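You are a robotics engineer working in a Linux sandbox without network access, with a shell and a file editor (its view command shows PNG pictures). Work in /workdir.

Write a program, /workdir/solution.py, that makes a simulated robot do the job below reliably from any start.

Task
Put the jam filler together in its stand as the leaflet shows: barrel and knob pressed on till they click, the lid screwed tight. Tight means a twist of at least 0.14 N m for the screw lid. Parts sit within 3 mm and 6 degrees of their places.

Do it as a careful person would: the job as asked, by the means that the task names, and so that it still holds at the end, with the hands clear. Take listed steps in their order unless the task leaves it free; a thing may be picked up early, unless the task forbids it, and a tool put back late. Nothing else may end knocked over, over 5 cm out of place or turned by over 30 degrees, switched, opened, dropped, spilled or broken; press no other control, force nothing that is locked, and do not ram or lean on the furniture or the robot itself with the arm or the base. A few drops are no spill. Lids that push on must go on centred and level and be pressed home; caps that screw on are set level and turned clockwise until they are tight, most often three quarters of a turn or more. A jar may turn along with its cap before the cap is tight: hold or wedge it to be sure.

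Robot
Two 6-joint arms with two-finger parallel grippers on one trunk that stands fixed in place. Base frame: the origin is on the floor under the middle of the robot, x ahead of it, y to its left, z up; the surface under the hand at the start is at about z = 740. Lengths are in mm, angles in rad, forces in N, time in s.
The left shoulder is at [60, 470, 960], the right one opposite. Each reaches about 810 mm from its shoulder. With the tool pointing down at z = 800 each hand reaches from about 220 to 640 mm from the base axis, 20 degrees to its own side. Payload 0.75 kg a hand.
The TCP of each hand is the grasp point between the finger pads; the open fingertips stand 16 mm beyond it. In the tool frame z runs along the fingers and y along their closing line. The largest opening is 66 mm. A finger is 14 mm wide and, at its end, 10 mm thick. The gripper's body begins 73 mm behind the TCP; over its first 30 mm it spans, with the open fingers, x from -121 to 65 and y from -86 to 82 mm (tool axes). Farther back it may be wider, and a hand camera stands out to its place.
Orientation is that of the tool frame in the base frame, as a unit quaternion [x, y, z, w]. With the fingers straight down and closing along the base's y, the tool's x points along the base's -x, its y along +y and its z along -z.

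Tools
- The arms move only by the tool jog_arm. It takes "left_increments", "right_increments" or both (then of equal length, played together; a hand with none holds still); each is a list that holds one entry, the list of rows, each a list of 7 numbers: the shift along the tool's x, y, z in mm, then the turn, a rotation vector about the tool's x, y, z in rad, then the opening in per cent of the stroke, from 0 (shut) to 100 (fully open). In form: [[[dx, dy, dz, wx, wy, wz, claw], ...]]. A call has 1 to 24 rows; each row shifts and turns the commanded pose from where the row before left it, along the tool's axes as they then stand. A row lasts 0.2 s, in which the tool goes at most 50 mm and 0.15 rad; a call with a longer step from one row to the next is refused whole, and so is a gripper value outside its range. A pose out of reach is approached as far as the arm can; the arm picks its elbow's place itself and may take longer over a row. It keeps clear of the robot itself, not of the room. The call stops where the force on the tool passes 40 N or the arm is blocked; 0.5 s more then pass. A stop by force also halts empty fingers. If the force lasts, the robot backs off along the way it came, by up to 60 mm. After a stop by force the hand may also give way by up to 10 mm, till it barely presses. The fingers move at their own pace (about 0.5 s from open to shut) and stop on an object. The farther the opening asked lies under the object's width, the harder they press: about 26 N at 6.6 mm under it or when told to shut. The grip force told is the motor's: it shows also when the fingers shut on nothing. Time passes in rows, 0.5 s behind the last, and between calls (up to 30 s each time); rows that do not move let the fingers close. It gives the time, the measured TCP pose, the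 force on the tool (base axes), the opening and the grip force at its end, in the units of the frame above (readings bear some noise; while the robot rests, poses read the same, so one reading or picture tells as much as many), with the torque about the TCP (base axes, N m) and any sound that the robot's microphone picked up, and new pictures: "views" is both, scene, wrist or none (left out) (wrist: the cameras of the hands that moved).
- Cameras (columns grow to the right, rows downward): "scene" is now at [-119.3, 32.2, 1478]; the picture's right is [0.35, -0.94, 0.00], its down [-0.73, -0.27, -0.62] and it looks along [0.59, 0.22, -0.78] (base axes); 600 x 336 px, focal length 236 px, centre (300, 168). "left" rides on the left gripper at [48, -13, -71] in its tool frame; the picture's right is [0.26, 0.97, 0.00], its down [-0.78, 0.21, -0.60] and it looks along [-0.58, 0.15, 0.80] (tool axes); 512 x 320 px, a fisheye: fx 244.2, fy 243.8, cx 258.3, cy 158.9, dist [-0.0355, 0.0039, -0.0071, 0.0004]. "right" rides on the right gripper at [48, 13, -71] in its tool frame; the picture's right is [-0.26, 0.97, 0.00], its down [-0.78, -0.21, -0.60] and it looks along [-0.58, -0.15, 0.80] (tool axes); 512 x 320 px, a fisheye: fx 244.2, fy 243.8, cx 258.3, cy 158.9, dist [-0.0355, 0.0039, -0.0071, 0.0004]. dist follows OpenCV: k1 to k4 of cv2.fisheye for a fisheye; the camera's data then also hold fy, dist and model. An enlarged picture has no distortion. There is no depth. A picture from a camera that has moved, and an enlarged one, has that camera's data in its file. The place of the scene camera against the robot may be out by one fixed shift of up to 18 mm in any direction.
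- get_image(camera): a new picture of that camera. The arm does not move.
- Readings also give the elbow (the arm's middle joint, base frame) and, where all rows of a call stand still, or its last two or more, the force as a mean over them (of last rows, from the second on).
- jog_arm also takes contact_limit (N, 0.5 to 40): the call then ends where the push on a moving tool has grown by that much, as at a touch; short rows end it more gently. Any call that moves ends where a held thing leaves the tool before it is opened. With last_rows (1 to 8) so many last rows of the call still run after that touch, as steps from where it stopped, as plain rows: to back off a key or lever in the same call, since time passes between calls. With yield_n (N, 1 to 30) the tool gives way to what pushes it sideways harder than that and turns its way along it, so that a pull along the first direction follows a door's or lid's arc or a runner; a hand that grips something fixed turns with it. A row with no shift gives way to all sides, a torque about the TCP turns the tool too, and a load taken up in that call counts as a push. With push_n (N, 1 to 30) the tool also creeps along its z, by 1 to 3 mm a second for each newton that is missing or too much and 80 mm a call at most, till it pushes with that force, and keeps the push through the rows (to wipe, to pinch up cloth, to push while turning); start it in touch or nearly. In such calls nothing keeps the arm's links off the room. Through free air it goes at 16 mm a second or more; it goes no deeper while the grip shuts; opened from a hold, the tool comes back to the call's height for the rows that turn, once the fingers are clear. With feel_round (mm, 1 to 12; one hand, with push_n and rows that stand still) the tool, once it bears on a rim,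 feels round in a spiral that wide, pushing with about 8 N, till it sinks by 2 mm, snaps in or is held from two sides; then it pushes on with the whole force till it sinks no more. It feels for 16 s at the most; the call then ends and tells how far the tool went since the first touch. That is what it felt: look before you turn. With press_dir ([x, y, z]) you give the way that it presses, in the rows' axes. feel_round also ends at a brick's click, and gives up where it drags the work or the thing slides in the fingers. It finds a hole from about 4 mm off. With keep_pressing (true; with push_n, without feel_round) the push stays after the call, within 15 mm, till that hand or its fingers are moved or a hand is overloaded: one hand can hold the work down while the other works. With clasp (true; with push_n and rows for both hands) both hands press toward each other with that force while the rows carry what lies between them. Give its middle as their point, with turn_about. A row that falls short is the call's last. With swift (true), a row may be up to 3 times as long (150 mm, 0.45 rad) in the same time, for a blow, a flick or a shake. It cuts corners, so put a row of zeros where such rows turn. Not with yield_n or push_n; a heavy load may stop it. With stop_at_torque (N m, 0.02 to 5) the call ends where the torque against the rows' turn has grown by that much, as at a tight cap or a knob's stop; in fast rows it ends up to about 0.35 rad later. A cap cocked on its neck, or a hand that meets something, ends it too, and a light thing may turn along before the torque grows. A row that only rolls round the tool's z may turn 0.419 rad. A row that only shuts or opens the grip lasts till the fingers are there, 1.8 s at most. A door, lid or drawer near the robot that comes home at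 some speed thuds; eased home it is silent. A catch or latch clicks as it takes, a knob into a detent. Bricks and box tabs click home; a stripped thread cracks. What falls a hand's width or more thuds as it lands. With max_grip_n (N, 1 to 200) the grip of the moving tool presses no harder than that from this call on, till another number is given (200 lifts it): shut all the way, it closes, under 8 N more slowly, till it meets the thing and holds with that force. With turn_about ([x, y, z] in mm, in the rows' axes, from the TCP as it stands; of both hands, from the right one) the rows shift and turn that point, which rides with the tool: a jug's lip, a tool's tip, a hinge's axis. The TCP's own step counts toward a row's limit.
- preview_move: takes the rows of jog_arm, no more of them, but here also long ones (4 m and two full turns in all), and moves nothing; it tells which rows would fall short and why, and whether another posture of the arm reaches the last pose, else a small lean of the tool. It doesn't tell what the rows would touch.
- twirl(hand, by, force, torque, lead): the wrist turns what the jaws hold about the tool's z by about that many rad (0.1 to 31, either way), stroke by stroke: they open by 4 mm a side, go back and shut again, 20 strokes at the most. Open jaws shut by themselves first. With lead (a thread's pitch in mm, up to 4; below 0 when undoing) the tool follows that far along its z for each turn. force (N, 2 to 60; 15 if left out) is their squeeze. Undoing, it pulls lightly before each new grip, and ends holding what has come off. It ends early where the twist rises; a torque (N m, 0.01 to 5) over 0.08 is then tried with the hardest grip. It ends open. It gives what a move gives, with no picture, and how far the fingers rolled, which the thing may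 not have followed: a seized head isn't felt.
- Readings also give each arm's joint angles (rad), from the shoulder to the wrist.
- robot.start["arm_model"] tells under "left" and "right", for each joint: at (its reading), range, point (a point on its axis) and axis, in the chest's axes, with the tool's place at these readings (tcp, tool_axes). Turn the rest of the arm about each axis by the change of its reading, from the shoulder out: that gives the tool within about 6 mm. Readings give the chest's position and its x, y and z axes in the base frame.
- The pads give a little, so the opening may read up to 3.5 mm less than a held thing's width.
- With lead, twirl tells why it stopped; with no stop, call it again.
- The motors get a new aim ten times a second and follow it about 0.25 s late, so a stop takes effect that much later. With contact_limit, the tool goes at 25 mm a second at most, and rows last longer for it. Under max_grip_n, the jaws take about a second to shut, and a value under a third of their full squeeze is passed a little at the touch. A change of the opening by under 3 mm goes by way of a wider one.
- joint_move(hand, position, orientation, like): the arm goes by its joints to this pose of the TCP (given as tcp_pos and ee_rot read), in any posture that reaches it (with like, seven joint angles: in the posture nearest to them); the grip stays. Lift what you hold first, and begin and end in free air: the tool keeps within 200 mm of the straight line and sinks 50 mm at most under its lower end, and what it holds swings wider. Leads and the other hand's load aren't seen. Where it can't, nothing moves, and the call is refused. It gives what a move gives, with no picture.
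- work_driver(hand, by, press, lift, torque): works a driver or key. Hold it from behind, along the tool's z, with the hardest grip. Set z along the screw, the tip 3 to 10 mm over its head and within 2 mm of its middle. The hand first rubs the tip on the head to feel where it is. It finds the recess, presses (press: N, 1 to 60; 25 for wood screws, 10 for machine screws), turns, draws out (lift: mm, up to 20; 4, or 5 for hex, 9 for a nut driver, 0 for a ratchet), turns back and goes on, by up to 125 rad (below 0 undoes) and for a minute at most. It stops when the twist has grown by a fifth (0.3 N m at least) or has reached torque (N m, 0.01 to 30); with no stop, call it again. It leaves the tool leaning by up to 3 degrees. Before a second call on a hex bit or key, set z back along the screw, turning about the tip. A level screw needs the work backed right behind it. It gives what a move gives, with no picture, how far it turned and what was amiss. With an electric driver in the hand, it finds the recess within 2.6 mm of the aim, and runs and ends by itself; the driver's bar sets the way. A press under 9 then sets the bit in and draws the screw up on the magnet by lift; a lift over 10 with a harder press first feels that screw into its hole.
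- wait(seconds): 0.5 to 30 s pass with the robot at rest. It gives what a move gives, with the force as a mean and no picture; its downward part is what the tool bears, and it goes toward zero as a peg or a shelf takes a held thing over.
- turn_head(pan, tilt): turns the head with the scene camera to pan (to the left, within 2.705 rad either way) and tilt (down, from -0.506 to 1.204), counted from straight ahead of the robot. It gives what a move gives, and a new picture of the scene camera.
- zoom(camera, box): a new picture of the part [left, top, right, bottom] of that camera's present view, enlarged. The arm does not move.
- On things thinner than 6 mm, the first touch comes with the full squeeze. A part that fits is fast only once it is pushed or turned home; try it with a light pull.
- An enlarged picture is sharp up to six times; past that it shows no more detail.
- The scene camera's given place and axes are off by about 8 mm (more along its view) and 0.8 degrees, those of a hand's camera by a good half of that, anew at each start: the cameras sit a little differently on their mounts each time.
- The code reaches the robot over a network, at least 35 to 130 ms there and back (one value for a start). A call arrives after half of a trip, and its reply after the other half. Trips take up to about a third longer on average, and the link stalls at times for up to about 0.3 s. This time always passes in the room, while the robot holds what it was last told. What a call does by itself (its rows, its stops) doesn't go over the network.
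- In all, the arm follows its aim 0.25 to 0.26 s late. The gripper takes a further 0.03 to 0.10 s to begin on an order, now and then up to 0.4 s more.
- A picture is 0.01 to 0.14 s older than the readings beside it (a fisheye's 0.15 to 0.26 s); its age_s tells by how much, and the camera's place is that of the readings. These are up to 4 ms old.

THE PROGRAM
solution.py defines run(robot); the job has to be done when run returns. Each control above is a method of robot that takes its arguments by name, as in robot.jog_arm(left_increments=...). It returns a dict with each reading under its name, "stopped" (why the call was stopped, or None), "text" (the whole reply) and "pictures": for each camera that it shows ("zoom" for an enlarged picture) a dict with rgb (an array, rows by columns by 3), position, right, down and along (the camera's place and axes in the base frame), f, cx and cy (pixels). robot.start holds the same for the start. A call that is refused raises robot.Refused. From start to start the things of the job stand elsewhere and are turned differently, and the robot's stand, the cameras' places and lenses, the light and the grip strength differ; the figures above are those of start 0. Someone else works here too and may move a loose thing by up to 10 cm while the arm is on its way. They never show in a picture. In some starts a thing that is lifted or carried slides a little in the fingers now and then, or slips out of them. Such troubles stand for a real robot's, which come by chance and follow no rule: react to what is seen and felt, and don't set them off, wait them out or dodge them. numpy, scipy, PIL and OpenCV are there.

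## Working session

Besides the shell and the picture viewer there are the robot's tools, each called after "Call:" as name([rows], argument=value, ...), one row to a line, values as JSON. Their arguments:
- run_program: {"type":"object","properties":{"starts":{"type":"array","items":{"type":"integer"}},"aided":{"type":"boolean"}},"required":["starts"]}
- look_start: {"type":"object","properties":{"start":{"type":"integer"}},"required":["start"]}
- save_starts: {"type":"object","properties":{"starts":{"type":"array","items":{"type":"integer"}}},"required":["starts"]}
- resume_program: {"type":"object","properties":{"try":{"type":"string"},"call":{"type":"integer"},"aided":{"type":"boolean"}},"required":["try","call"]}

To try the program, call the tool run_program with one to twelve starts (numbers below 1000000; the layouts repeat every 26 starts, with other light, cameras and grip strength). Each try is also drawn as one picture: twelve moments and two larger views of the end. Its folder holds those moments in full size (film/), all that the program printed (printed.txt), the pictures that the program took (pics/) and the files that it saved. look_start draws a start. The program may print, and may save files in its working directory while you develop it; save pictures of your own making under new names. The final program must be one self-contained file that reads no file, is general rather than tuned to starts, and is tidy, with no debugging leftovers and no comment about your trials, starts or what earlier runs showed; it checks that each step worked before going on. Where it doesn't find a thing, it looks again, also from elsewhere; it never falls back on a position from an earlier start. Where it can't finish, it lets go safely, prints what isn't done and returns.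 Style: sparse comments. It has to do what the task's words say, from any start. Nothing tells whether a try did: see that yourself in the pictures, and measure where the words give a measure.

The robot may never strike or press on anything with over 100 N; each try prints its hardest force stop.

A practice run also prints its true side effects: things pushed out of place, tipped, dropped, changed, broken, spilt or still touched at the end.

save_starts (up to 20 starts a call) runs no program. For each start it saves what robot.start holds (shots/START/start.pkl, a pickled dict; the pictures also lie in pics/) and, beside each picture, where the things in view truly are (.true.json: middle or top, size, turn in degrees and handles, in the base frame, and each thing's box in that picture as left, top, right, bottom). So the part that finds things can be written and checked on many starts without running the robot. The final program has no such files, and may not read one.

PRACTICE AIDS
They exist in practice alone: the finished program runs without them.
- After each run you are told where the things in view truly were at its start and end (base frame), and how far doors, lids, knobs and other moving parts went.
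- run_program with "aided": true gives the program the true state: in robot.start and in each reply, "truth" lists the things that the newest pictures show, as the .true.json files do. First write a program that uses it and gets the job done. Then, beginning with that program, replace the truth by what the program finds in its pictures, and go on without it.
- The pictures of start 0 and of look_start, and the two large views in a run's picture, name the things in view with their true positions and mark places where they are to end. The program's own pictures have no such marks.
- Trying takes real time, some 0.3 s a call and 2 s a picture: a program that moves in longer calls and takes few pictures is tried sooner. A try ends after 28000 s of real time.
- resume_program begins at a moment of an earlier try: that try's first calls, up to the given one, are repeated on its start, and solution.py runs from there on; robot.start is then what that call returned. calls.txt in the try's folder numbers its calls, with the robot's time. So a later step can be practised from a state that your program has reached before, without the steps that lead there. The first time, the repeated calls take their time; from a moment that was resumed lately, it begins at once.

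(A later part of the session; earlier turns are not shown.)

```bash
cd /workdir && ls runs/051_start233 && sed -n 370,392p runs/051_start233/calls.txt | cut -c1-260; grep -n -i "snap\|click\|sound\|heard" runs/051_start233/log.txt | cut -c1-200 | head -20; cat src/50_arm.py
```

```text
calls.txt
cp210_calibrated.pkl
cp210_flipped.pkl
cp223_trouble.pkl
cp264_nozzle.pkl
cp292_trouble.pkl
cp339_barrel.pkl
cp375_barrel_lowered.pkl
cp387_barrel.pkl
cp418_piston.pkl
cp472_piston_lowered.pkl
cp477_piston.pkl
cp516_lid.pkl
cp548_lid.pkl
cp586_lid_lowered.pkl
cp591_lid.pkl
cp779_collar.pkl
cp822_collar_lowered.pkl
cp827_collar.pkl
cp866_knob.pkl
cp901_knob.pkl
cp941_knob_lowered.pkl
cp946_knob.pkl
film
film.png
log.txt
pics
printed.txt
s001.jpg
s001.pkl
s002.jpg
s002.pkl
s003.jpg
s003.pkl
s004.jpg
s004.pkl
s005.jpg
s005.pkl
s006.jpg
s006.pkl
s007.jpg
s007.pkl
s008.jpg
s008.pkl
s009.jpg
s009.pkl
s010.jpg
s010.pkl
s011.jpg
s011.pkl
s012.jpg
s012.pkl
s013.jpg
s013.pkl
s014.jpg
s014.pkl
s015.jpg
s015.pkl
s016.jpg
s016.pkl
s017.jpg
s017.pkl
s018.jpg
s018.pkl
s019.jpg
s019.pkl
s020.jpg
s020.pkl
s021.jpg
s021.pkl
s022.jpg
s022.pkl
s023.jpg
s023.pkl
s024.jpg
s024.pkl
s025.jpg
s025.pkl
s026.jpg
s026.pkl
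s027.jpg
s027.pkl
s028.jpg
s028.pkl
s029.jpg
s029.pkl
s030.jpg
s030.pkl
s031.jpg
s031.pkl
s032.jpg
s032.pkl
s033.jpg
s033.pkl
s034.jpg
s034.pkl
s035.jpg
s035.pkl
s036.jpg
s036.pkl
s037.jpg
s037.pkl
s038.jpg
s038.pkl
s039.jpg
s039.pkl
s040.jpg
s040.pkl
s041.jpg
s041.pkl
s042.jpg
s042.pkl
s043.jpg
s043.pkl
s044.jpg
s044.pkl
s045.jpg
s045.pkl
s046.jpg
s046.pkl
s047.jpg
s047.pkl
s048.jpg
s048.pkl
s049.jpg
s049.pkl
s050.jpg
s050.pkl
s051.jpg
s051.pkl
s052.jpg
s052.pkl
s053.jpg
s053.pkl
s054.jpg
s054.pkl
s055.jpg
s055.pkl
s056.jpg
s056.pkl
s057.jpg
s057.pkl
s058.jpg
s058.pkl
s059.jpg
s059.pkl
s060.jpg
s060.pkl
s061.jpg
s061.pkl
s062.jpg
s062.pkl
s063.jpg
s063.pkl
s064.jpg
s064.pkl
s065.jpg
s065.pkl
s066.jpg
s066.pkl
s067.jpg
s067.pkl
s068.jpg
s068.pkl
s069.jpg
s069.pkl
s070.jpg
s070.pkl
s071.jpg
s071.pkl
s072.jpg
s072.pkl
s073.jpg
s073.pkl
s074.jpg
s074.pkl
s075.jpg
s075.pkl
s076.jpg
s076.pkl
s077.jpg
s077.pkl
s078.jpg
s078.pkl
s079.jpg
s079.pkl
s080.jpg
s080.pkl
s081.jpg
s081.pkl
s082.jpg
s082.pkl
s083.jpg
s083.pkl
s084.jpg
s084.pkl
s085.jpg
s085.pkl
s086.jpg
s086.pkl
s087.jpg
s087.pkl
s088.jpg
s088.pkl
s089.jpg
s089.pkl
s090.jpg
s090.pkl
s091.jpg
s091.pkl
s092.jpg
s092.pkl
s093.jpg
s093.pkl
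s094.jpg
s094.pkl
s095.jpg
s095.pkl
s096.jpg
s096.pkl
s097.jpg
s097.pkl
s098.jpg
s098.pkl
s099.jpg
s099.pkl
s100.jpg
s100.pkl
s101.jpg
s101.pkl
s102.jpg
s102.pkl
s103.jpg
s103.pkl
s104.jpg
s104.pkl
s105.jpg
s105.pkl
s106.jpg
s106.pkl
s107.jpg
s107.pkl
s108.jpg
s108.pkl
s109.jpg
s109.pkl
s110.jpg
s110.pkl
s111.jpg
s111.pkl
solution.py
370 531.4 s jog_arm
371 532.2 s jog_arm
372 533.0 s jog_arm
373 533.9 s jog_arm
374 534.7 s jog_arm
375 535.5 s jog_arm
376 536.5 s jog_arm
377 537.4 s jog_arm
378 538.2 s jog_arm
379 539.0 s jog_arm
380 539.8 s jog_arm
381 540.8 s jog_arm
382 541.8 s jog_arm
383 543.4 s wait
384 544.4 s jog_arm
385 545.6 s jog_arm
386 546.7 s wait
387 546.8 s zoom
388 553.0 s jog_arm
389 555.0 s joint_move
390 556.7 s joint_move
391 557.8 s wait
392 557.9 s zoom
880: HEARD snap
881:#   lower -2.1 -1.6 [-0.9 -1. ] [-4.6 -3.4 -1.2] snap
# ---------------------------------------------------------------- one arm

WIDEST = 66.0
STIFFNESS = np.array([150e3, 230e3, 230e3, 100e3, 150e3, 50e3])


class Stopped(Trouble):
    """The robot ended a move by itself."""


class Arm:
    """Moves one arm by its readings, allowing for the slack of its joints and for their zero offsets."""

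    def __init__(self, robot, side):
        self.robot, self.side = robot, side
        start = robot.start
        self.shoulder = np.add(start["chest position"], start["arm_model"][side]["point"][1])
        self.signs = np.array([-1, 1, 1, -1, 1, -1]) if side == "left" else np.ones(6)
        self.offsets, self.bias, self.way = np.zeros((3, 6))
        self.claw, self.heard = 100.0, ""
        self.read(start)
        self.command = self.before = self.wanted = self.q

    def read(self, reply):
        q = np.array(reply[f"{self.side}_joint angles"])[[0, 1, 3, 4, 5, 6]] * self.signs
        rounding = reply[f"{self.side}_tcp_pos"] - self.tool(q)[:3, 3]
        self.q = q + np.linalg.pinv(jacobian(self.shoulder, q)[:3]) @ rounding
        self.force = np.array(reply[f"{self.side}_contact_force"])
        self.torque = np.array(reply[f"{self.side}_wrist_torque"])
        self.opening = reply[f"{self.side}_opening"]
        self.heard += str(reply.get("heard", ""))
        self.reply = reply  # DBG
        if reply.get("heard"): log("HEARD", reply["heard"])  # DBG

    def tool(self, q):
        return chain(self.shoulder, q)[-1]

    @property
    def hand(self):
        return self.tool(self.q + self.offsets)

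    def joints(self, T):
        return inverse(self.shoulder, T) - self.offsets

    def is_near(self, thing):
        return norm((self.hand - thing.pose)[:2, 3]) < 130

    def lag(self, q, way):
        """Reading minus command, for joints that last turned that way."""
        out = norm((chain(self.shoulder, q)[4][:3, 3] - self.shoulder)[:2])
        rising = np.array([-2.3, 0.045 * out - 15, -2, -2.5, -1, -2])
        falling = np.array([2.7, 0.1 * out - 2, 10, 1, 5, 3])
        return (rising * (1 + way) + falling * (1 - way)) / 2000

    def check(self, reply):
        self.read(reply)
        if reply["stopped"]:
            self.command, (self.bias, self.way) = self.q - self.lag(self.q, 0), np.zeros((2, 6))
            raise Stopped(f"the {self.side} arm was stopped ({reply['stopped']})")

    def go(self, q):
        """Goes by the joints, which also ties the command to a known pose again."""
        self.way, self.bias = np.sign(q - self.q), np.zeros(6)
        goal = q - self.lag(q, self.way)
        for command in np.linspace(self.command, goal, int(abs(goal - self.command).max() / 1.7) + 2)[1:]:
            T = self.tool(command)
            try:
                reply = self.robot.joint_move(hand=self.side, position=T[:3, 3].tolist(),
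                                              orientation=Rotation.from_matrix(T[:3, :3]).as_quat().tolist(),
                                              like=np.insert(command * self.signs, 2, 0).tolist())
            except self.robot.Refused:
                log("NOTE refused", self.command, command)  # DBG
                self.jog([command])
            else:
                self.command = command
                self.check(reply)

    def jog(self, commands):
        """Runs through these joint commands."""
        rows = []
        for command in commands:
            for parts in range(1, 60):
                poses = [self.tool(q) for q in np.linspace(self.command, command, parts + 1)]
                steps = [np.r_[T[:3, 3], rotvec(T)] for T in (inv(A) @ B for A, B in zip(poses, poses[1:]))]
                short = all(norm(s[:3]) < 48 and norm(s[3:]) < 0.148 for s in steps)
                if short and abs(command - self.command).max() < parts:
                    break
            rows += [[*step.tolist(), self.claw] for step in steps]
            self.command = command
        for i in range(0, len(rows), 24):
            self.check(self.robot.jog_arm(**{f"{self.side}_increments": [rows[i:i + 24]]}))

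    def grip(self, opening):
        self.claw = float(min(100, opening / WIDEST * 100))
        self.jog([self.command])

    def follow(self, path):
        """Passes through these joint readings."""
        at, commands = self.q, []
        for q in path:
            self.way = np.where(abs(q - at) > 0.001, np.sign(q - at), 0.6 * self.way)
            commands.append(q - self.lag(q, self.way) - self.bias)
            at = q
        self.before, self.wanted = self.q, at
        self.jog(commands)

    def learn(self):
        """Takes note of how far the joints fell short of a move in free air."""
        stirred = abs(self.q - self.before) > 0.001
        self.bias += np.where(stirred, 0.7, 0.5) * (abs(self.way) == 1) * (self.q - self.wanted)
        self.bias = self.bias.clip(-0.03, 0.03)

    def line(self, goal, stride=20):
        start = self.hand
        step = inv(start) @ goal
        count = int(max(norm(step[:3, 3]) / stride, norm(rotvec(step)) / 0.1)) + 1
        path = np.array([self.joints(blend(start, goal, (i + 1) / count)) for i in range(count)])
        if abs(np.diff(np.vstack([self.q, path]), axis=0)).max() > 0.6 or margin(path).min() < -0.12:
            raise Trouble(f"the {self.side} arm cannot follow a straight way")
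        self.follow(path)
        self.learn()

    def settle(self, goal, point=(0, 0, 0), closely=0.6):
        """Brings this point of the hand to where the goal has it; the last bit by the wrist, which has least slack."""
        for attempt in range(12):
            hand, within = self.hand, closely * max(1, attempt / 3)
            miss, turn = apply(goal, point) - apply(hand, point), rotvec(goal @ inv(hand))
            log("  settle", miss, np.degrees(turn), self.force, level=2)  # DBG
            if self.force[2] > (8 if attempt else 16) and miss[2] < -1:
                log("NOTE touch", miss, self.force)  # DBG
                self.bias = np.zeros(6)
                self.follow([self.joints(shifted(goal, Z * (0.5 - miss[2])))])
                break
            if abs(miss[2]) > 0.8 + 2 * within or norm(miss[:2]) > 2.5 + within or norm(turn) > deg(0.9 + 0.6 * within):
                path = [self.joints(goal)]
            elif norm(miss[:2]) > within:
                J = jacobian(self.shoulder, self.q + self.offsets)
                J[:3] += np.cross(J[3:].T, hand[:3, :3] @ point).T
                weights = np.array([1, 1, 0.3, 30, 30, 30])
                A = np.vstack([J * weights[:, None], np.diag([400, 400, 400, 20, 20, 20])])
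                move = np.linalg.lstsq(A, np.r_[np.r_[miss, turn] * weights, np.zeros(6)], rcond=None)[0]
                path = [self.q + move]
            else:
                break
            self.follow(path)
            self.learn()
        if norm(apply(goal, point) - apply(self.hand, point)) > 7:
            raise Trouble(f"the {self.side} hand does not get to its place")

    def lower(self, goal, beyond, way=-Z):
        """Goes along the way towards the goal in short steps till it touches. Gives how far short it ends."""
        def short():
            return (goal[:3, 3] - self.hand[:3, 3]) @ way

        aim = short()
        while aim > -beyond:
            before = short()
            aim -= 2 if aim < 12 else 3.5
            self.follow([self.joints(shifted(goal, -way * aim))])
            log(f"  lower {aim:.1f} {short():.1f}", (self.hand - goal)[:2, 3], self.force, self.reply.get("heard", ""), level=2)  # DBG
            if self.force[2] > (4.5 if before - short() < 0.8 else 7.5):
                break
            self.learn()
        log(f"  lowered to {short():.1f}", (self.hand - goal)[:2, 3], self.force)  # DBG
        return short()

    def press(self, goal, force):
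        """Bears down with about that force, the hand staying over the goal."""
        hand = self.hand
        q = self.joints(pose((*goal[:2, 3], hand[2, 3]), goal[:3, :3]))
        give = -jacobian(self.shoulder, q + self.offsets)[2] * force / STIFFNESS
        self.way = np.sign(q + give - self.q)
        self.jog([q + give - self.lag(q, self.way) - self.bias])
        log(f"  press {force:.0f} {(self.hand - goal)[2, 3]:.1f}", (self.hand - goal)[:2, 3], self.force, f"{self.q[5]:.2f} {self.torque[2]:.2f}", self.reply.get("heard", ""))  # DBG


class Hand(Arm):
    """An arm with its camera, and the part that it holds."""

    def __init__(self, robot, side):
        super().__init__(robot, side)
        self.fisheye = {k: v for k, v in robot.start["pictures"][side].items() if k != "rgb"}
        self.lens = inv(self.hand) @ camera_pose(self.fisheye)
        self.mount, self.gauged = pose(), 0.0
        self.part, self.held, self.grasp, self.mishaps = None, None, None, 0
        self.sightings = []

    def pixels(self, points, hand):
        """Where the points show in the fisheye picture with the hand at that pose."""
        x, y, z = np.moveaxis(apply(inv(hand @ self.mount @ self.lens), points), -1, 0)
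        c, out = self.fisheye, np.hypot(x, y) + 1e-9
        a = np.arctan2(out, z).clip(0, 1.4)
        a *= np.polyval([*c["dist"][::-1], 1], a * a) / out
        return np.stack([c["cx"] + c["f"] * a * x, c["cy"] + c["fy"] * a * y], -1)

    def look(self, points):
        """An enlarged picture that takes in these points as far as it can."""
        pixels = self.pixels(np.vstack(points), self.hand).clip(0, (512, 320))
        half = int(np.clip(np.ptp(pixels, axis=0).max() / 2 + 4, 50, 160))
        corner = np.clip((pixels.min(0) + pixels.max(0)) / 2 - half, 0, np.array([512, 320]) - 2 * half).astype(int)
        self.read(self.robot.wait(seconds=0.5))
        picture = self.robot.zoom(camera=self.side, box=np.r_[corner, corner + 2 * half].tolist())["pictures"]["zoom"]
        return View(picture, self.hand @ self.mount @ inv(self.tool(self.q)) @ camera_pose(picture))

    def screens(self, hand=None, with_part=True):
        """What the hand brings into its own pictures."""
        hand = self.hand if hand is None else hand
        carried = [(self.part.shape, hand @ self.held)] if self.part and with_part else []
        return [(fingers(self.opening), hand)] + carried

    def gauge(self):
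        """Finds the fingertips in the picture, and so how the camera sits on the hand."""
        self.grip(30)
        shape = fingertips(self.opening)
        view = self.look([cloud(apply(self.hand, (3, 0, 3)), 30)])
        view = View(dict(view.picture, rgb=np.maximum(view.rgb, 0.55 * np.percentile(view.rgb, 75))), view.camera)
        T, quality = view.find(shape, self.hand, 9, slack=(8, 0.002))
        log("gauge", self.side, f"{quality:.2f}", (inv(self.mount) @ inv(self.hand) @ T)[:3, 3]); shot(view, [(shape, T)], f"gauge {quality:.2f}")  # DBG
        if quality > max(self.gauged, 0.5):
            self.mount, self.gauged = inv(T) @ self.hand @ self.mount, quality
        self.grip(WIDEST)

    @property
    def width(self):
        return self.part.grips[self.grasp[0]][1]

    @property
    def has_lost(self):
        return self.part is not None and not -6 < self.opening - self.width < 4

    def feel_load(self):
        if self.has_lost:
            raise Trouble(f"the {self.part.name} is not properly between the fingers")

    def balls(self, hands, opening):
        """Gripper and forearm as balls, for one or many poses of the hand."""
        local = hand_balls(opening)
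        points = np.einsum("...ij,bj->...bi", hands[..., :3, :3], local[:, :3]) + hands[..., None, :3, 3]
        yaw, lean, bend = np.moveaxis(inverse(self.shoulder, hands)[..., :3], -1, 0)
        slope = lean + bend
        forearm = np.stack([np.cos(yaw) * np.sin(slope), np.sin(yaw) * np.sin(slope), np.cos(slope)], -1)
        points = np.concatenate([points, points[..., -1:, :] - forearm[..., None, :] * np.arange(50, 301, 50)[:, None]], -2)
        radii = np.broadcast_to(np.r_[local[:, 3], [42] * 6][:, None], points.shape[:-1] + (1,))
        return np.concatenate([points, radii], -1)
```

```bash
cd /workdir && grep -n "barrel_lowered" runs/051_start233/log.txt; awk 'NR>=372 && NR<=420' runs/051_start233/log.txt | cut -c1-180; echo ......; awk 'NR>=872 && NR<=900' runs/051_start233/log.txt | cut -c1-180
```

```text
363: checkpoint barrel_lowered 375
 checkpoint barrel 387
 assembly 0.73 [ 0.4 -0.2 -0.2] tilt 0.0
#    [s49]
 inspect barrel 0.74 [-0.1  0.6  0.3] tilt 1.5
#    [s50]
#   band 0.2752110958099366 0.008304752148687844
 plan piston: left grip 0 lean 10 cost 0.1+0.1+5.8 (array([374., -12., 740.]), array([0., 0., 1.]))
 sight piston 0.81 [-4.3 -0.6  0.7] tilt 0.4 hover 0.6
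#    [s51]
#   sunk -78.0
#   settle [-0.3 -1.8  0.6] [ 0.  -0.2  0.3] [ 2.  -1.1  1.8]
#   settle [ 0.3 -0.8  1.4] [ 0.2 -0.3  0.1] [ 2.4 -0.3  0.4]
 sight piston 0.76 [ 0.4 -0.3 -0. ] tilt 0.4 hover 0.6
#    [s52]
#   sunk -78.0
#   settle [ 0.3  0.9 -0.7] [ 0.1  0.1 -0.3] [ 1.4 -1.2  1.7]
#   settle [ 0.4  0.4 -0.3] [-0.1  0.2  0. ] [-0.4 -0.2  1.3]
 gripped 8.3 force 33.1
 load 0.81 [-0.8  0.3  1.1] [-0.2 -1.2 -0.2]
#    [s53]
#   lower 9.5 9.0 [ 0.2 -0.5] [-4.2  5.6 -0.5] 
#   lower 7.5 8.0 [ 0.4 -0.9] [ 0.7 -2.6  1. ] 
#   lower 5.5 6.2 [ 0.8 -0.3] [ 1.4 -1.9  1.7] 
#   lower 3.5 4.4 [-0.2  0.6] [ 0.9 -1.6  0.7] 
#   lower 1.5 1.5 [0.1 0.1] [-3.7  6.6  0.2] 
#   lower -0.5 1.1 [ 0.6 -1.1] [ 1.6 -1.7  4.8] 
   lowered to 1.1 [ 0.6 -1.1] [ 1.6 -1.7  4.8]
   press 0 0.2 [-0.1 -0.1] [ 1.8 -3.2 -2.1] -0.01 -0.02 
 checkpoint piston 418
 plan piston: right grip 0 lean 20 cost 0.1+1.7+0.0 None
 sight piston 0.73 [-4.4  0.3  0.3] tilt 0.4 hover 0.1
#    [s54]
#   sunk -77.1
#   settle [1.7 2.3 1.1] [ 0.3 -0.3  0.1] [-3.3 -4.2  0.7]
#   settle [ 0.3 -1.5  0.5] [-0.5  0.3 -0.4] [-0.4 -0.9  1.9]
#   settle [-0.7 -0.6  0.4] [-0.4  0.4  0.1] [ 0.2 -1.  -0.1]
 sight piston 0.69 [-0.7 -0.7 -0.8] tilt 1.3 hover -1.0
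#    [s55]
#   sunk -77.1
#   settle [0.6 0.7 1.5] [ 0.2 -0.2  0.2] [-3.5 -4.8  0.2]
#   settle [ 0.3 -0.2  1.9] [ 0.1 -0.1  0.1] [-2.3 -3.3 -1.1]
 gripped 8.4 force 33.0
 load 0.79 [-1.2  0.4  0.1] [ 0.2 -1.5 -0. ]
#    [s56]
 assembly 0.68 [ 0.1 -0.4  0.4] tilt 0.8
   parts 0.74 [ 0.2  0.1 -0. ] tilt 1.3
#    [s57]
#   settle [ 0.5  2.1 -7.5] [ 0.2 -0.  -0.1] [-6.3 -3.9 -2.9]
#   settle [-0.2 -0.8 -2.6] [ 0.2 -0.2  0. ] [ 1.2 -0.5  2.3]
......
 miss [ 0.4  0.9 -0.1]
#   lower 13.4 13.6 [-0.3  2.2] [0.6 0.1 1.5] 
#   lower 9.9 9.0 [-0.5  0.9] [-0.2  1.2  0.6] 
#   lower 7.9 8.3 [-0.1  0.6] [0.6 0.4 1.5] 
#   lower 5.9 3.1 [-0.6 -0.5] [-2.9 -1.9 -0.2] 
#   lower 3.9 4.6 [ 0.1 -0.3] [5.6 2.7 0.4] 
#   lower 1.9 3.5 [0.9 0.5] [5.3 3.2 1.5] 
#   lower -0.1 -1.0 [-0.   0.4] [2.2 1.5 2.8] 
 HEARD snap
#   lower -2.1 -1.6 [-0.9 -1. ] [-4.6 -3.4 -1.2] snap
#   lower -4.1 -1.8 [ 0.8 -0.1] [0.4 1.3 4.1] 
#   lower -6.1 -1.9 [0.9 0.1] [-3.3 -0.7  5.3] 
   lowered to -1.9 [0.9 0.1] [-3.3 -0.7  5.3]
 checkpoint knob_lowered 941
   press 0 0.0 [0. 0.] [-1.9 -0.8  4. ] -0.14 0.00 
 checkpoint knob 946
 assembly 0.79 [0.4 0.4 0.2] tilt 0.2
   parts 0.78 [-0.1 -0.   0.1] tilt 0.3
#    [s109]
 inspect knob 0.86 [ 0.4 -1.5 -2.1] tilt 0.7
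#    [s110]
 confirm 0.72 [ 2.2 -0.6 -2.8]
#    [s111]
 DONE
```

```bash
cd /workdir && awk 'NR>=335 && NR<=372' runs/051_start233/log.txt | cut -c1-180; for r in runs/051_start23[12489] runs/049* runs/048*; do echo == $r; grep -n -B4 -A7 "checkpoint barrel_lowered" $r/log.txt | grep -v "^.*#   settle" | cut -c1-120; done | head -230
```

```text
#   settle [-0.1 -2.3 -2.2] [-0.3  0.3 -0.1] [0.9 0.8 1.3]
#   settle [ 0.9 -0.8 -0.9] [ 0.1  0.  -0.1] [-0.9 -1.3  0.3]
#   settle [ 0.5 -0.3 -0.8] [0.2 0.  0.3] [-0.6 -0.4 -0.1]
 gripped 44.9 force 32.7
 load 0.79 [-0.6  0.9  0.6] [-0.4 -0.5  0.3]
#    [s45]
 assembly 0.72 [ 0.3 -0.5 -0.5] tilt 0.5
#    [s46]
#   settle [ 0.1  0.4 -9.6] [ 0.1  0.1 -0.1] [7.9 4.9 0.7]
#   settle [ 0.7 -0.9 -0.8] [-0.3  0.1 -0.1] [0.6 0.4 1. ]
#   settle [ 1.6 -0.2  1.2] [ 0.  -0.2 -0.1] [-5.  -3.9 -0.7]
#   settle [-0.2  0.2 -2.4] [ 0.1  0.2 -0.1] [-7.4 -5.4 -2.3]
#   settle [0.2 1.  4. ] [ 0.5 -0.3  0. ] [-4.9 -3.2 -0.2]
#   settle [-2.3 -1.4 -3.1] [-0.5  0.6  0. ] [7.6 5.5 1.8]
#   settle [-0.5  0.3 -2.1] [ 0. -0.  0.] [-4.6 -3.6 -1.1]
 load 0.79 [ 0.1 -0.2  0.3] [0.2 0.  0.1]
#    [s47]
 assembly 0.71 [-0.1  0.2 -0.2] tilt 0.6
#    [s48]
 miss [-0.8 -0.7  1.5]
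#   lower 14.0 13.9 [0.9 0.5] [ 8.5  5.4 -0.4] 
#   lower 10.5 10.8 [0.3 0.3] [7.6 4.5 0.3] 
#   lower 8.5 7.8 [-0.1 -0.4] [6.7 4.3 1.8] 
#   lower 6.5 7.7 [-0.2 -0.3] [-1.3  0.   1.1] 
#   lower 4.5 7.6 [ 0.  -0.2] [-4.6 -3.   1.4] 
#   lower 2.5 6.6 [0.2 0.2] [-1.8 -0.3  5.4] 
#   lower 0.5 6.0 [0.5 0.2] [-0.9 -0.1  8.7] 
   lowered to 6.0 [0.5 0.2] [-0.9 -0.1  8.7]
 checkpoint barrel_lowered 375
   press 5 4.3 [-0.2 -0.2] [-0.1  1.4  8.5] -0.08 -0.02 
   press 9 1.8 [-0.7 -0.6] [ 1.8  1.7 10. ] -0.09 -0.02 
   press 12 0.5 [-0.9 -0.9] [ 4.5  3.3 18.9] -0.09 0.01 
   press 15 0.3 [-0.8 -0.9] [ 2.6  3.4 22.3] -0.09 0.04 
   press 18 -0.1 [-0.8 -0.5] [ 3.9  3.1 24. ] -0.09 -0.02 
   press 21 -1.4 [-0.6 -0.6] [ 8.9  5.4 26.3] -0.08 0.00 
   press 24 -2.6 [-1.1 -0.6] [ 3.9  2.7 26.2] -0.08 -0.12 
   press 0 1.8 [ 0.6 -0.2] [-4.2 -3.1 -2.7] -0.08 0.01 
 checkpoint barrel 387
== runs/051_start231
259-#   lower 6.7 7.2 [0.2 0.2] [1.1 1.2 3.8] 
260-#   lower 4.7 6.4 [0.1 0.1] [0.3 0.6 5.2] 
261-#   lower 2.7 5.8 [0.4 0.2] [-0.6 -0.8  7.6] 
262-   lowered to 5.8 [0.4 0.2] [-0.6 -0.8  7.6]
263: checkpoint barrel_lowered 309
264-   press 5 5.7 [0.4 0.2] [3.2 0.6 6.8] -0.12 -0.05 
265-   press 9 4.4 [-0.  -0.2] [ 3.6  3.  11.6] -0.12 -0.03 
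266-   press 12 3.5 [-0.1 -0.3] [ 5.2  3.5 15.6] -0.12 -0.01 
267- HEARD snap
268-   press 15 -0.2 [-0.2 -0.5] [ 5.7  5.1 17.1] -0.12 -0.03 snap
269-   press 0 0.1 [ 0.2 -0. ] [-1.1 -2.   7.9] -0.12 -0.05 
270- checkpoint barrel 318
== runs/051_start232
279-#   lower 9.1 7.7 [ 0.2 -0.4] [-5.7 -3.8  0.2] 
280-#   lower 7.1 7.7 [ 0.3 -0.2] [1.8 1.3 1.7] 
281-#   lower 5.1 5.0 [ 0.1 -0.3] [0.4 0.  9.2] 
282-   lowered to 5.0 [ 0.1 -0.3] [0.4 0.  9.2]
283: checkpoint barrel_lowered 342
284-   press 5 4.5 [-0.1 -0.2] [ 3.1  2.5 10.2] 0.01 -0.01 
285-   press 9 4.0 [-0.3 -0.1] [ 1.7  1.2 11. ] 0.01 0.00 
286-   press 12 3.3 [-0.5 -0.1] [ 5.4  5.2 14.5] 0.01 0.03 
287- HEARD snap
288-   press 15 -0.1 [-0.8 -0.9] [ 5.2  5.7 20.6] 0.01 0.07 snap
289-   press 0 0.4 [ 0.  -0.2] [-4.7 -3.8  3.4] 0.01 -0.05 
290- checkpoint barrel 351
== runs/051_start234
247-#   lower 8.5 8.3 [0. 0.] [-3.7 -3.9  0.1] 
248-#   lower 6.5 6.8 [0.1 0.1] [-1.8 -2.3  3.3] 
249-#   lower 4.5 6.5 [ 0.  -0.1] [-1.5 -1.8  6.9] 
250-   lowered to 6.5 [ 0.  -0.1] [-1.5 -1.8  6.9]
251: checkpoint barrel_lowered 294
252-   press 5 5.9 [-0.  -0.1] [2.  1.2 7.4] 0.04 0.01 
253-   press 9 4.5 [-0.1 -0.1] [ 1.8  1.9 10.6] 0.04 -0.01 
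254-   press 12 3.2 [-0.3 -0. ] [ 2.2  0.7 13. ] 0.04 -0.06 
255- HEARD snap
256-   press 15 0.1 [-0.5 -0.3] [ 4.5  3.1 17.1] 0.04 -0.02 snap
257-   press 0 0.6 [-0.1 -0. ] [ 1.   1.5 -3.3] 0.04 0.02 
258- checkpoint barrel 303
== runs/051_start238
382-#   lower 7.5 7.4 [-0.2 -0.5] [ 1.4 -0.1  2.5] 
383-#   lower 5.5 6.9 [ 0.  -0.3] [0.  0.  3.6] 
384-#   lower 3.5 5.7 [ 0.7 -0. ] [-0.3 -0.6  8.2] 
385-   lowered to 5.7 [ 0.7 -0. ] [-0.3 -0.6  8.2]
386: checkpoint barrel_lowered 423
387-   press 5 3.8 [ 0.3 -0.1] [ 4.6  2.2 12.5] -0.12 0.05 
388-   press 9 2.5 [ 0.2 -0.3] [ 4.1  4.5 11.6] -0.11 0.01 
389- HEARD snap
390-   press 12 -0.0 [-0.7 -1.1] [ 4.6  3.2 17.7] -0.11 -0.08 snap
391-   press 0 0.2 [-0.1  0.2] [-0.8 -0.4  6.6] -0.11 -0.02 
392- checkpoint barrel 431
393- assembly 0.69 [-0.7 -0.2  0.5] tilt 0.3
== runs/051_start239
302-#   lower 6.8 7.4 [-0.1 -0.2] [-0.1  0.   2.6] 
303-#   lower 4.8 6.5 [0.5 0.2] [ 0.8 -0.6  4.7] 
304-#   lower 2.8 6.1 [0.6 0.1] [-0.5 -0.2  6.2] 
305-   lowered to 6.1 [0.6 0.1] [-0.5 -0.2  6.2]
306: checkpoint barrel_lowered 323
307-   press 5 5.8 [0.4 0.3] [2.4 1.9 6.6] -0.08 0.00 
308-   press 9 4.6 [-0. -0.] [ 3.5  3.  11.6] -0.08 0.01 
309-   press 12 3.6 [ 0.2 -0.3] [ 4.7  3.3 15.2] -0.08 0.07 
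310- HEARD snap
311-   press 15 0.0 [-0.2 -0.7] [ 4.6  1.4 20.2] -0.08 0.01 snap
312-   press 0 0.1 [-0.4 -0.3] [ 3.1  1.7 -1.7] -0.07 0.00 
313- checkpoint barrel 332
== runs/049_start224
300-#   lower 7.0 7.5 [-0.2 -0.3] [1.9 1.  3.6] 
301-#   lower 5.0 6.4 [ 0.1 -0.1] [-3.7 -2.1  4.3] 
302-#   lower 3.0 6.0 [ 0.2 -0. ] [0.7 0.4 8.9] 
303-   lowered to 6.0 [ 0.2 -0. ] [0.7 0.4 8.9]
304: checkpoint barrel_lowered 366
305-   press 5 4.8 [0.2 0.1] [2.4 1.3 9.8] -0.03 0.02 
306-   press 9 1.6 [-0.8 -0.7] [ 4.   2.8 10.4] -0.03 0.01 
307- HEARD snap
308-   press 12 0.2 [-0.9 -0.6] [ 3.8  1.7 21.8] -0.03 -0.01 snap
309-   press 0 0.3 [-0.2 -0.2] [3.9 1.8 8.7] -0.03 -0.05 
310- checkpoint barrel 374
311- assembly 0.68 [ 0.  -0.5  0.1] tilt 0.2
== runs/049_start225
== runs/049_start226
338-#   lower 6.9 7.6 [-0.2  0.1] [-0.2  0.7  1.8] 
339-#   lower 4.9 6.5 [-0.  -0.2] [-0.7  0.2  3.3] 
340-#   lower 2.9 5.9 [-0.3 -0.1] [-1.1 -0.2  6.2] 
341-   lowered to 5.9 [-0.3 -0.1] [-1.1 -0.2  6.2]
342: checkpoint barrel_lowered 335
343-   press 5 4.6 [-0.3  0. ] [2.4 1.1 9.3] 0.07 0.00 
344-   press 9 3.5 [-0.3 -0. ] [ 3.6  3.3 13.7] 0.07 0.00 
345- HEARD snap
346-   press 12 -0.1 [-0.5 -0.4] [ 3.9  2.9 15.7] 0.07 0.02 snap
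347-   press 0 -0.1 [0.1 0.2] [-3.7 -2.9  2.1] 0.07 -0.03 
348- checkpoint barrel 343
349- assembly 0.67 [ 0.2  0.1 -0.3] tilt 0.4
== runs/049_start227
311-#   lower 7.4 8.3 [-0.5  0.2] [-0.9 -0.8  0.2] 
312-#   lower 5.4 6.8 [-0.1  0.6] [ 0.1 -0.9  4.5] 
313-#   lower 3.4 6.3 [-0.1  0.4] [-1.3 -0.2  7.3] 
314-   lowered to 6.3 [-0.1  0.4] [-1.3 -0.2  7.3]
315: checkpoint barrel_lowered 312
316-   press 5 6.1 [0.1 0.2] [2.6 3.3 6.5] -0.02 0.01 
317-   press 9 4.8 [-0.2  0.2] [ 3.6  2.7 11.2] -0.01 -0.03 
318- HEARD snap
319-   press 12 0.3 [-0.5 -0.5] [ 5.8  5.7 12.1] -0.02 -0.03 snap
320-   press 0 -0.1 [-0.1  0.3] [ 2.6  0.6 -2.8] -0.02 -0.02 
321- checkpoint barrel 320
322- assembly 0.69 [-0.   0.1 -0.4] tilt 0.3
== runs/049_start228
285-#   lower 6.9 6.4 [0.3 0.6] [2.4 1.4 3.5] 
286-#   lower 4.9 6.2 [0.3 0.3] [2.6 1.2 4. ] 
287-#   lower 2.9 5.5 [0.2 0.2] [ 0.  -0.5  8.7] 
288-   lowered to 5.5 [0.2 0.2] [ 0.  -0.5  8.7]
289: checkpoint barrel_lowered 322
290-   press 5 5.3 [0.1 0.2] [2.3 2.9 7.2] 0.06 -0.01 
291-   press 9 4.3 [-0.2 -0.3] [2.8 1.9 9.8] 0.06 0.00 
292-   press 12 3.3 [-0.5 -0.1] [ 3.1  2.5 13.5] 0.07 0.00 
293- HEARD snap
294-   press 15 -0.4 [-1.5 -0.7] [ 5.   3.6 17.6] 0.07 0.00 snap
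295-   press 0 0.5 [ 0.  -0.1] [-0.2  0.3 -0.5] 0.07 -0.01 
296- checkpoint barrel 331
== runs/049_start229
391-#   lower 7.2 7.9 [-0.   0.3] [5.7 3.7 0.6] 
392-#   lower 5.2 7.1 [-0.   0.3] [-0.7  1.   2.7] 
393-#   lower 3.2 6.6 [0.2 0.4] [-2.4 -0.4  5.7] 
394-   lowered to 6.6 [0.2 0.4] [-2.4 -0.4  5.7]
395: checkpoint barrel_lowered 366
396-   press 5 6.0 [0.2 0.4] [1.9 1.5 8.1] 0.04 -0.01 
397-   press 9 4.2 [-0.2  0.5] [ 3.5  0.9 12.4] 0.04 0.02 
398- HEARD snap
399-   press 12 -0.0 [-0.9 -0.2] [ 0.3  1.9 13.3] 0.04 0.08 snap
400-   press 0 0.2 [0.  0.1] [-5.1 -3.3  0.6] 0.04 -0.01 
401- checkpoint barrel 374
402- assembly 0.71 [-0.1  0.3 -0.5] tilt 0.3
== runs/048_start218
319-#   lower 7.6 8.2 [-0.7  1.2] [0.8 0.4 3.6] 
320-#   lower 5.6 6.3 [-0.4  0.7] [-0.6 -0.9  5.1] 
321-#   lower 3.6 6.0 [-0.2  0.5] [-1.7 -1.3  5.7] 
322-   lowered to 6.0 [-0.2  0.5] [-1.7 -1.3  5.7]
323: checkpoint barrel_lowered 380
324-   press 5 5.5 [-0.2  0.4] [2.6 2.3 8.9] 0.09 -0.03 
325-   press 9 4.4 [-0.6  0.4] [ 3.7  1.2 11.9] 0.08 -0.01 
326-   press 12 3.3 [-0.6  0.1] [ 3.9  2.9 13.9] 0.09 0.08 
327- HEARD snap
328-   press 15 0.0 [-1.  -0.3] [ 5.4  4.5 22.7] 0.09 -0.08 snap
329-   press 0 0.2 [-0.3  0. ] [ 5.5  3.4 -0.3] 0.09 -0.02 
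330- checkpoint barrel 389
== runs/048_start219
350-#   lower 7.1 7.7 [0.2 0.6] [ 0.4 -0.1  3.1] 
351-#   lower 5.1 6.2 [0.5 0.7] [-0.7 -0.2  6.3] 
352-#   lower 3.1 5.5 [0.4 0.5] [-1.1 -1.8  7.1] 
353-   lowered to 5.5 [0.4 0.5] [-1.1 -1.8  7.1]
354: checkpoint barrel_lowered 428
355-   press 5 5.3 [0.2 0.3] [1.5 2.7 6.8] 0.03 0.02 
356-   press 9 4.0 [-0.2 -0.4] [ 3.2  1.3 11. ] 0.02 -0.04 
357- HEARD snap
358-   press 12 0.2 [-0.8 -0.5] [ 5.4  3.8 11.1] 0.02 -0.03 snap
359-   press 0 -0.0 [-0.2 -0.3] [ 3.6  2.8 -2. ] 0.02 -0.04 
360- checkpoint barrel 436
361- assembly 0.71 [ 0.2  0.5 -0.2] tilt 0.5
== runs/048_start220
334-#   lower 7.4 8.0 [0.1 0.2] [ 0.5 -1.1  2.1] 
335-#   lower 5.4 7.0 [0.4 0.1] [0.  0.9 5. ] 
336-#   lower 3.4 5.6 [0.6 0.3] [-1.3 -0.6  7.8] 
337-   lowered to 5.6 [0.6 0.3] [-1.3 -0.6  7.8]
338: checkpoint barrel_lowered 411
339-   press 5 4.9 [ 0.1 -0.3] [1.2 0.9 7.7] 0.04 0.02 
340-   press 9 4.3 [-0.1 -0.2] [ 5.4  2.4 13.8] 0.04 0.00 
341- HEARD snap
342-   press 12 0.6 [-0.8 -0.3] [ 7.4  1.3 13.5] 0.04 -0.01 snap
343-   press 0 -0.2 [0.1 0.2] [-2.4 -1.   3.4] 0.04 0.01 
344- checkpoint barrel 419
345- assembly 0.68 [-0.5  0.6  0.4] tilt 0.8
== runs/048_start221
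652-#   lower 8.8 8.6 [-0.1  1. ] [-0.2 -0.5  1.1] 
653-#   lower 6.8 7.7 [-0.3  0.7] [1.3 0.6 2.8] 
654-#   lower 4.8 7.0 [-0.1  0.6] [0.  0.2 4.6] 
655-   lowered to 7.0 [-0.1  0.6] [0.  0.2 4.6]
656: checkpoint barrel_lowered 585
657-   press 5 6.0 [-0.3  0.5] [1.7 1.5 6.5] -0.12 -0.04 
658-   press 9 4.0 [-1.2 -0.9] [ 1.6  1.4 11.4] -0.11 -0.04 
659-   press 12 3.2 [-1.8 -1.2] [ 1.6  0.8 13.8] -0.11 0.03 
660- HEARD snap
661-   press 15 0.5 [-1.9 -1.8] [ 3.   2.4 20.1] -0.11 0.05 snap
662-   press 0 0.5 [-0.5  0.4] [ 2.1  1.3 -2.7] -0.11 -0.02 
663- checkpoint barrel 594
== runs/048_start222
468-#   lower 9.3 9.3 [-0.2  0.8] [1.2 0.7 1.5] 
469-#   lower 7.3 6.8 [-0.4  0.5] [1.6 1.3 3.1] 
470-#   lower 5.3 6.2 [-0.1  0.2] [0.5 0.8 6.4] 
471-   lowered to 6.2 [-0.1  0.2] [0.5 0.8 6.4]
472: checkpoint barrel_lowered 441
473-   press 5 5.8 [-0.1  0.1] [1.8 2.3 9.2] -0.03 0.02 
474-   press 9 3.9 [-0.4 -0.2] [ 4.4  3.5 13.6] -0.04 -0.03 
475- HEARD snap
476-   press 12 0.2 [-1.  -0.5] [ 4.8  3.2 13.7] -0.04 -0.06 snap
477-   press 0 0.3 [-0.2  0.1] [-2.9 -2.5 -0.4] -0.04 -0.03 
478- checkpoint barrel 449
479- assembly 0.70 [ 0.1 -0.5  0.2] tilt 0.7
== runs/048_start223
373-#   lower 6.1 7.5 [0.3 0. ] [0.8 1.5 3.6] 
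374-#   lower 4.1 6.4 [0.3 0.2] [-3.  -4.8  2.6] 
375-#   lower 2.1 4.1 [0.6 0.5] [ 1.1  1.8 11.1] 
376-   lowered to 4.1 [0.6 0.5] [ 1.1  1.8 11.1]
377: checkpoint barrel_lowered 374
378-   press 5 3.4 [0.4 0.6] [ 2.7  2.9 11.4] -0.06 0.02 
379-   press 9 1.3 [ 0.1 -0. ] [ 3.1  5.7 11.3] -0.06 0.00 
380- HEARD snap
381-   press 12 -0.3 [ 0.  -0.2] [ 3.2  3.8 18.5] -0.06 -0.03 snap
382-   press 0 1.2 [-0.2 -0.6] [ 2.8  4.2 -0.3] -0.06 0.00 
383- checkpoint barrel 382
384- assembly 0.61 [-0.  -0.1 -0. ] tilt 0.8
```

```bash
cd /workdir && for r in runs/0[2-5]*; do if [ -f $r/printed.txt ] && grep -q "put together" $r/printed.txt; then b=$(grep -c "barrel clicked" $r/printed.txt); k=$(grep -c "knob clicked" $r/printed.txt); echo "$r $b $k"; fi; done > /tmp/cl.txt; wc -l /tmp/cl.txt; grep -v " 1 1$" /tmp/cl.txt; cat dev/dbg.py; cat dev/flip.py
```

```text
131 /tmp/cl.txt
runs/028_start13 0 0
runs/028_start17 0 0
runs/028_start21 0 0
runs/028_start22 0 0
runs/028_start25 0 0
runs/028_start5 0 0
runs/028_start7 0 0
runs/028_start8 0 0
runs/029_start0 0 0
runs/029_start12 0 0
runs/029_start15 0 0
runs/029_start18 0 0
runs/034_start104 0 0
runs/034_start105 0 0
runs/034_start106 0 0
runs/034_start107 0 0
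runs/034_start109 0 0
runs/034_start110 0 0
runs/034_start111 0 0
runs/034_start112 0 0
runs/034_start113 0 0
runs/034_start114 0 0
runs/034_start115 0 0
runs/035_start116 0 0
runs/035_start117 0 0
runs/035_start118 0 0
runs/035_start120 0 0
runs/035_start121 0 0
runs/035_start122 0 0
runs/035_start126 0 0
runs/036_start128 0 0
runs/036_start129 0 0
runs/036_start130 0 0
runs/036_start131 0 0
runs/036_start132 0 0
runs/036_start133 0 0
runs/036_start134 0 0
runs/036_start135 0 0
runs/036_start136 0 0
runs/036_start137 0 0
runs/036_start138 0 0
runs/038_start140 0 0
runs/038_start141 0 0
runs/038_start142 0 0
runs/038_start143 0 0
runs/038_start144 0 0
runs/038_start145 0 0
runs/038_start146 0 0
runs/038_start147 0 0
runs/038_start148 0 0
runs/038_start149 0 0
runs/038_start150 0 0
runs/038_start151 0 0
runs/040_start152 0 0
runs/040_start153 0 0
runs/040_start154 0 0
runs/040_start155 0 0
runs/040_start156 0 0
runs/040_start157 0 0
runs/040_start159 0 0
runs/040_start160 0 0
runs/040_start161 0 0
runs/040_start162 0 0
runs/040_start163 0 0
runs/041_start164 0 0
runs/041_start165 0 0
runs/041_start166 0 0
runs/041_start167 0 0
runs/041_start168 0 0
runs/041_start169 0 0
runs/041_start170 0 0
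runs/041_start171 0 0
runs/041_start172 0 0
runs/041_start173 0 0
runs/041_start174 0 0
runs/041_start175 0 0
runs/042_start176 0 0
runs/042_start179 0 0
runs/042_start181 0 0
runs/042_start183 0 0
runs/043_start184 0 0
runs/043_start185 0 0
runs/043_start186 0 0
runs/043_start187 0 0
runs/043_start188 0 0
runs/043_start189 0 0
runs/043_start190 0 0
runs/043_start191 0 0
runs/043_start192 0 0
runs/043_start193 0 0
runs/043_start204 0 0
runs/043_start209 0 0
runs/044_start194 0 0
runs/044_start195 0 0
runs/044_start196 0 0
runs/044_start197 0 0
runs/044_start198 0 0
runs/044_start199 0 0
runs/044_start200 0 0
runs/044_start201 0 0
runs/044_start202 0 0
runs/044_start203 0 0
runs/044_start205 0 0
runs/044_start206 0 0
runs/051_start233 0 1
import pickle, os, time, sys, traceback, glob
from PIL import Image
np.set_printoptions(precision=1, suppress=True, linewidth=200)
LOG=open('log.txt','a'); SHOTS=[0]; CALLS=[0]; KEEP=True
def log(*a,level=1):
    print('#'*(level-1),*a,file=LOG,flush=True)
def shot(v,items,text,others=(),extra=None):
    SHOTS[0]+=1; n=SHOTS[0]
    im=v.rgb.astype(np.uint8).copy()
    for s,T in items:
        P,px,nn,l=v.outline(s,T,max(1.3,s.reach/35),others)
        if len(P)==0: continue
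        o,w=v.nearest_edges(px,nn,l,1.4,1.0)
        for p,ww in zip(px,w): cv2.circle(im,tuple(np.round(p*16).astype(int)),16,(0,255,0) if ww>0.3 else (255,0,255),-1,cv2.LINE_AA,4)
    if im.shape[1]==512: im=np.ascontiguousarray(im)
    cv2.putText(im,f'{n} {text}',(3,22),0,0.8,(255,255,0),2,cv2.LINE_AA)
    Image.fromarray(im).save(f's{n:03d}.jpg',quality=88)
    if KEEP: pickle.dump((v.picture,v.camera,extra,text),open(f's{n:03d}.pkl','wb'))
    log(f'   [s{n}]',level=2)
class Counting:
    def __init__(s,robot): s._r=robot
    def __getattr__(s,k):
        f=getattr(s._r,k)
        if k in('start','Refused'): return f
        def g(**a):
            CALLS[0]+=1
            return f(**a)
        return g
def dump(o):
    d={}
    for k,v in vars(o).items():
        if k in('robot','reply','shape','rims','planner','arms','counter','scene','parts','sightings','first_pictures') or isinstance(v,Thing): continue
        d[k]=[t.name for t in v] if k=='built' else v
    if isinstance(o,Hand): d['part']=o.part.name if o.part else None
    return d
def checkpoint(job,name,**extra):
    c=job.counter
    state=dict(job=dump(job),arms=[dump(a) for a in job.arms],counter=dump(c),things={t.name:(t.pose,t.glimpse,getattr(t,'clicked',None)) for t in [c.leaflet,c.board,c.stand]+c.parts},extra=extra,calls=CALLS[0],start={k:v for k,v in job.robot.start.items()} if 'arm_model' in job.robot.start else START[0])
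    pickle.dump(state,open(f'cp{CALLS[0]:03d}_{name}.pkl','wb')); log('checkpoint',name,CALLS[0])
START=[None]
def restore(robot,f):
    from types import SimpleNamespace
    st=pickle.load(open(glob.glob('/workdir/runs/'+f)[0],'rb')); START[0]=st['start']; CALLS[0]=st['calls']
    job=Job(SimpleNamespace(start=st['start'])); c=job.counter; job.robot=robot
    vars(job).update(st['job']); vars(c).update(st['counter']); c.built=[getattr(c,n) for n in c.built]
    for n,(T,g,k) in st['things'].items(): t=getattr(c,n); t.pose,t.glimpse,t.clicked=T,g,k
    for a,d in zip(job.arms,st['arms']):
        vars(a).update(d); a.robot=robot; a.part=getattr(c,a.part) if a.part else None; a.read(robot.start)
    return job,st['extra']
def flip(job,part,tilt):
    pl=job.planner; c=job.counter
    def table(T):
        f=[pl.options(a,part,T) for a in job.arms]; return np.array([x[0] for x in f]),np.array([x[1] for x in f])
    for _ in range(4):
        if part.pose is None: job.seek(part)
        if abs(part.tilt-tilt)<deg(15): return
        heads=deg(np.arange(0,360,30)) if tilt<3.1 else [0]
        goals=[(T,table(T),k) for a in heads for T,k in pl.spots(part,rot(bearing(a)*tilt),8 if tilt>3.1 else 2)]
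        start=table(part.pose)
        end=min(goals,key=lambda e:(start[0]+e[1][0]).min()+e[2]); final=True
        if (start[0]+end[1][0]).min()>(40 if part is c.knob and part.tilt>0.5 else 13):
            G=np.min([g[1][0]+g[2] for g in goals],0)
            rests=[(T,table(T),k) for T,k in pl.rests(part) if T[2,2]<0.9]
            end=min(rests,key=lambda e:(start[0]+e[1][0]).min()+(e[1][0]+G).min()+e[2]); final=False
        b=np.unravel_index((start[0]+end[1][0]).argmin(),start[0].shape); arm=job.arms[b[0]]
        log('FLIP',part.name,final,b,np.degrees(LEANS[b[2]]),start[0][b],end[1][0][b])
        try:
            job.pick(arm,part,b[1:],start[1][b]); job.put_down(arm,end[0],end[1][1][b])
            if final: part.pose=c.rocked(part,part.pose,np.pi if part is c.knob else tilt); return
        except Trouble as t:
            log('FLIP trouble',t)
            if arm.part and not arm.has_lost:
                arm.lower(shifted(end[1][1][b],Z*5),5); job.release(arm)
            for a in job.arms: job.get_clear(a)
            job.survey()
_cal=Job.calibrate
def cal(self):
    _cal(self); c=self.counter; rng=np.random.default_rng(os.getpid()+int(time.time()))
    todo=[(c.knob,145),(c.lid,rng.choice([180,180,90])),(c.barrel,180),(c.collar,90),(c.nozzle,rng.choice([129,180]))]
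    for p,t in [todo[0]]+[todo[i] for i in sorted(rng.choice([1,1,1,3],1))]:
        try: flip(self,p,deg(t))
        except Exception: log(traceback.format_exc())
    self.planner.failed=[]; log('FLIPPED'); self.first_pictures={}
    for p in c.parts: p.pose=None
    self.survey(); checkpoint(self,'flipped')
Job.calibrate=cal
```

```bash
cd /workdir && for r in runs/0[2-5]*; do if [ -f $r/log.txt ] && grep -q "DONE" $r/log.txt; then n=$(grep -c "^ HEARD snap" $r/log.txt); echo "$r $n"; fi; done > /tmp/cl.txt; wc -l /tmp/cl.txt; grep -v " 2$" /tmp/cl.txt; grep -h "HEARD" runs/*/log.txt | sort | uniq -c; for r in runs/045*; do echo $r $(grep -c clicked $r/printed.txt); done; ls dev
```

```text
127 /tmp/cl.txt
runs/024_start0 0
runs/024_start12 0
runs/024_start13 1
runs/024_start15 0
runs/024_start18 0
runs/024_start22 1
runs/024_start25 1
runs/024_start5 0
runs/024_start7 0
runs/024_start8 0
runs/037_start139 0
runs/039_start144 1
runs/039_start145 1
runs/051_start233 1
    240  HEARD snap
     39  HEARD thud
      4  HEARD thud, thud
runs/045_start207 2
runs/045_start208 2
runs/045_start210 2
runs/045_start211 2
runs/045_start212 2
runs/045_start213 2
runs/045_start214 2
runs/045_start215 2
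runs/045_start216 2
runs/045_start217 2
runs/045_start230 2
runs/045_start235 1
b22.sh
b33.sh
base0.py
calib.py
cases.pkl
cp.py
dbg.py
drop.py
ed.py
fing.py
flip.py
layouts.py
lib.py
lint.py
main.py
mkworlds.py
pics.py
raw.py
res225.py
res235.py
show.py
sol_023.py
summ.py
surveys.py
t1.py
t10.py
t11.py
t12.py
t15.py
t16.py
t17.py
t18.py
t19.py
t2.py
t20.py
t21.py
t22.py
t23.py
t24.py
t25.py
t26.py
t27.py
t3.py
t30.py
t31.py
t32.py
t33.py
t34.py
t35.py
t36.py
t37.py
t38.py
t4.py
t5.py
t6.py
t7.py
t8.py
t9.py
worlds.pkl
x.py
```

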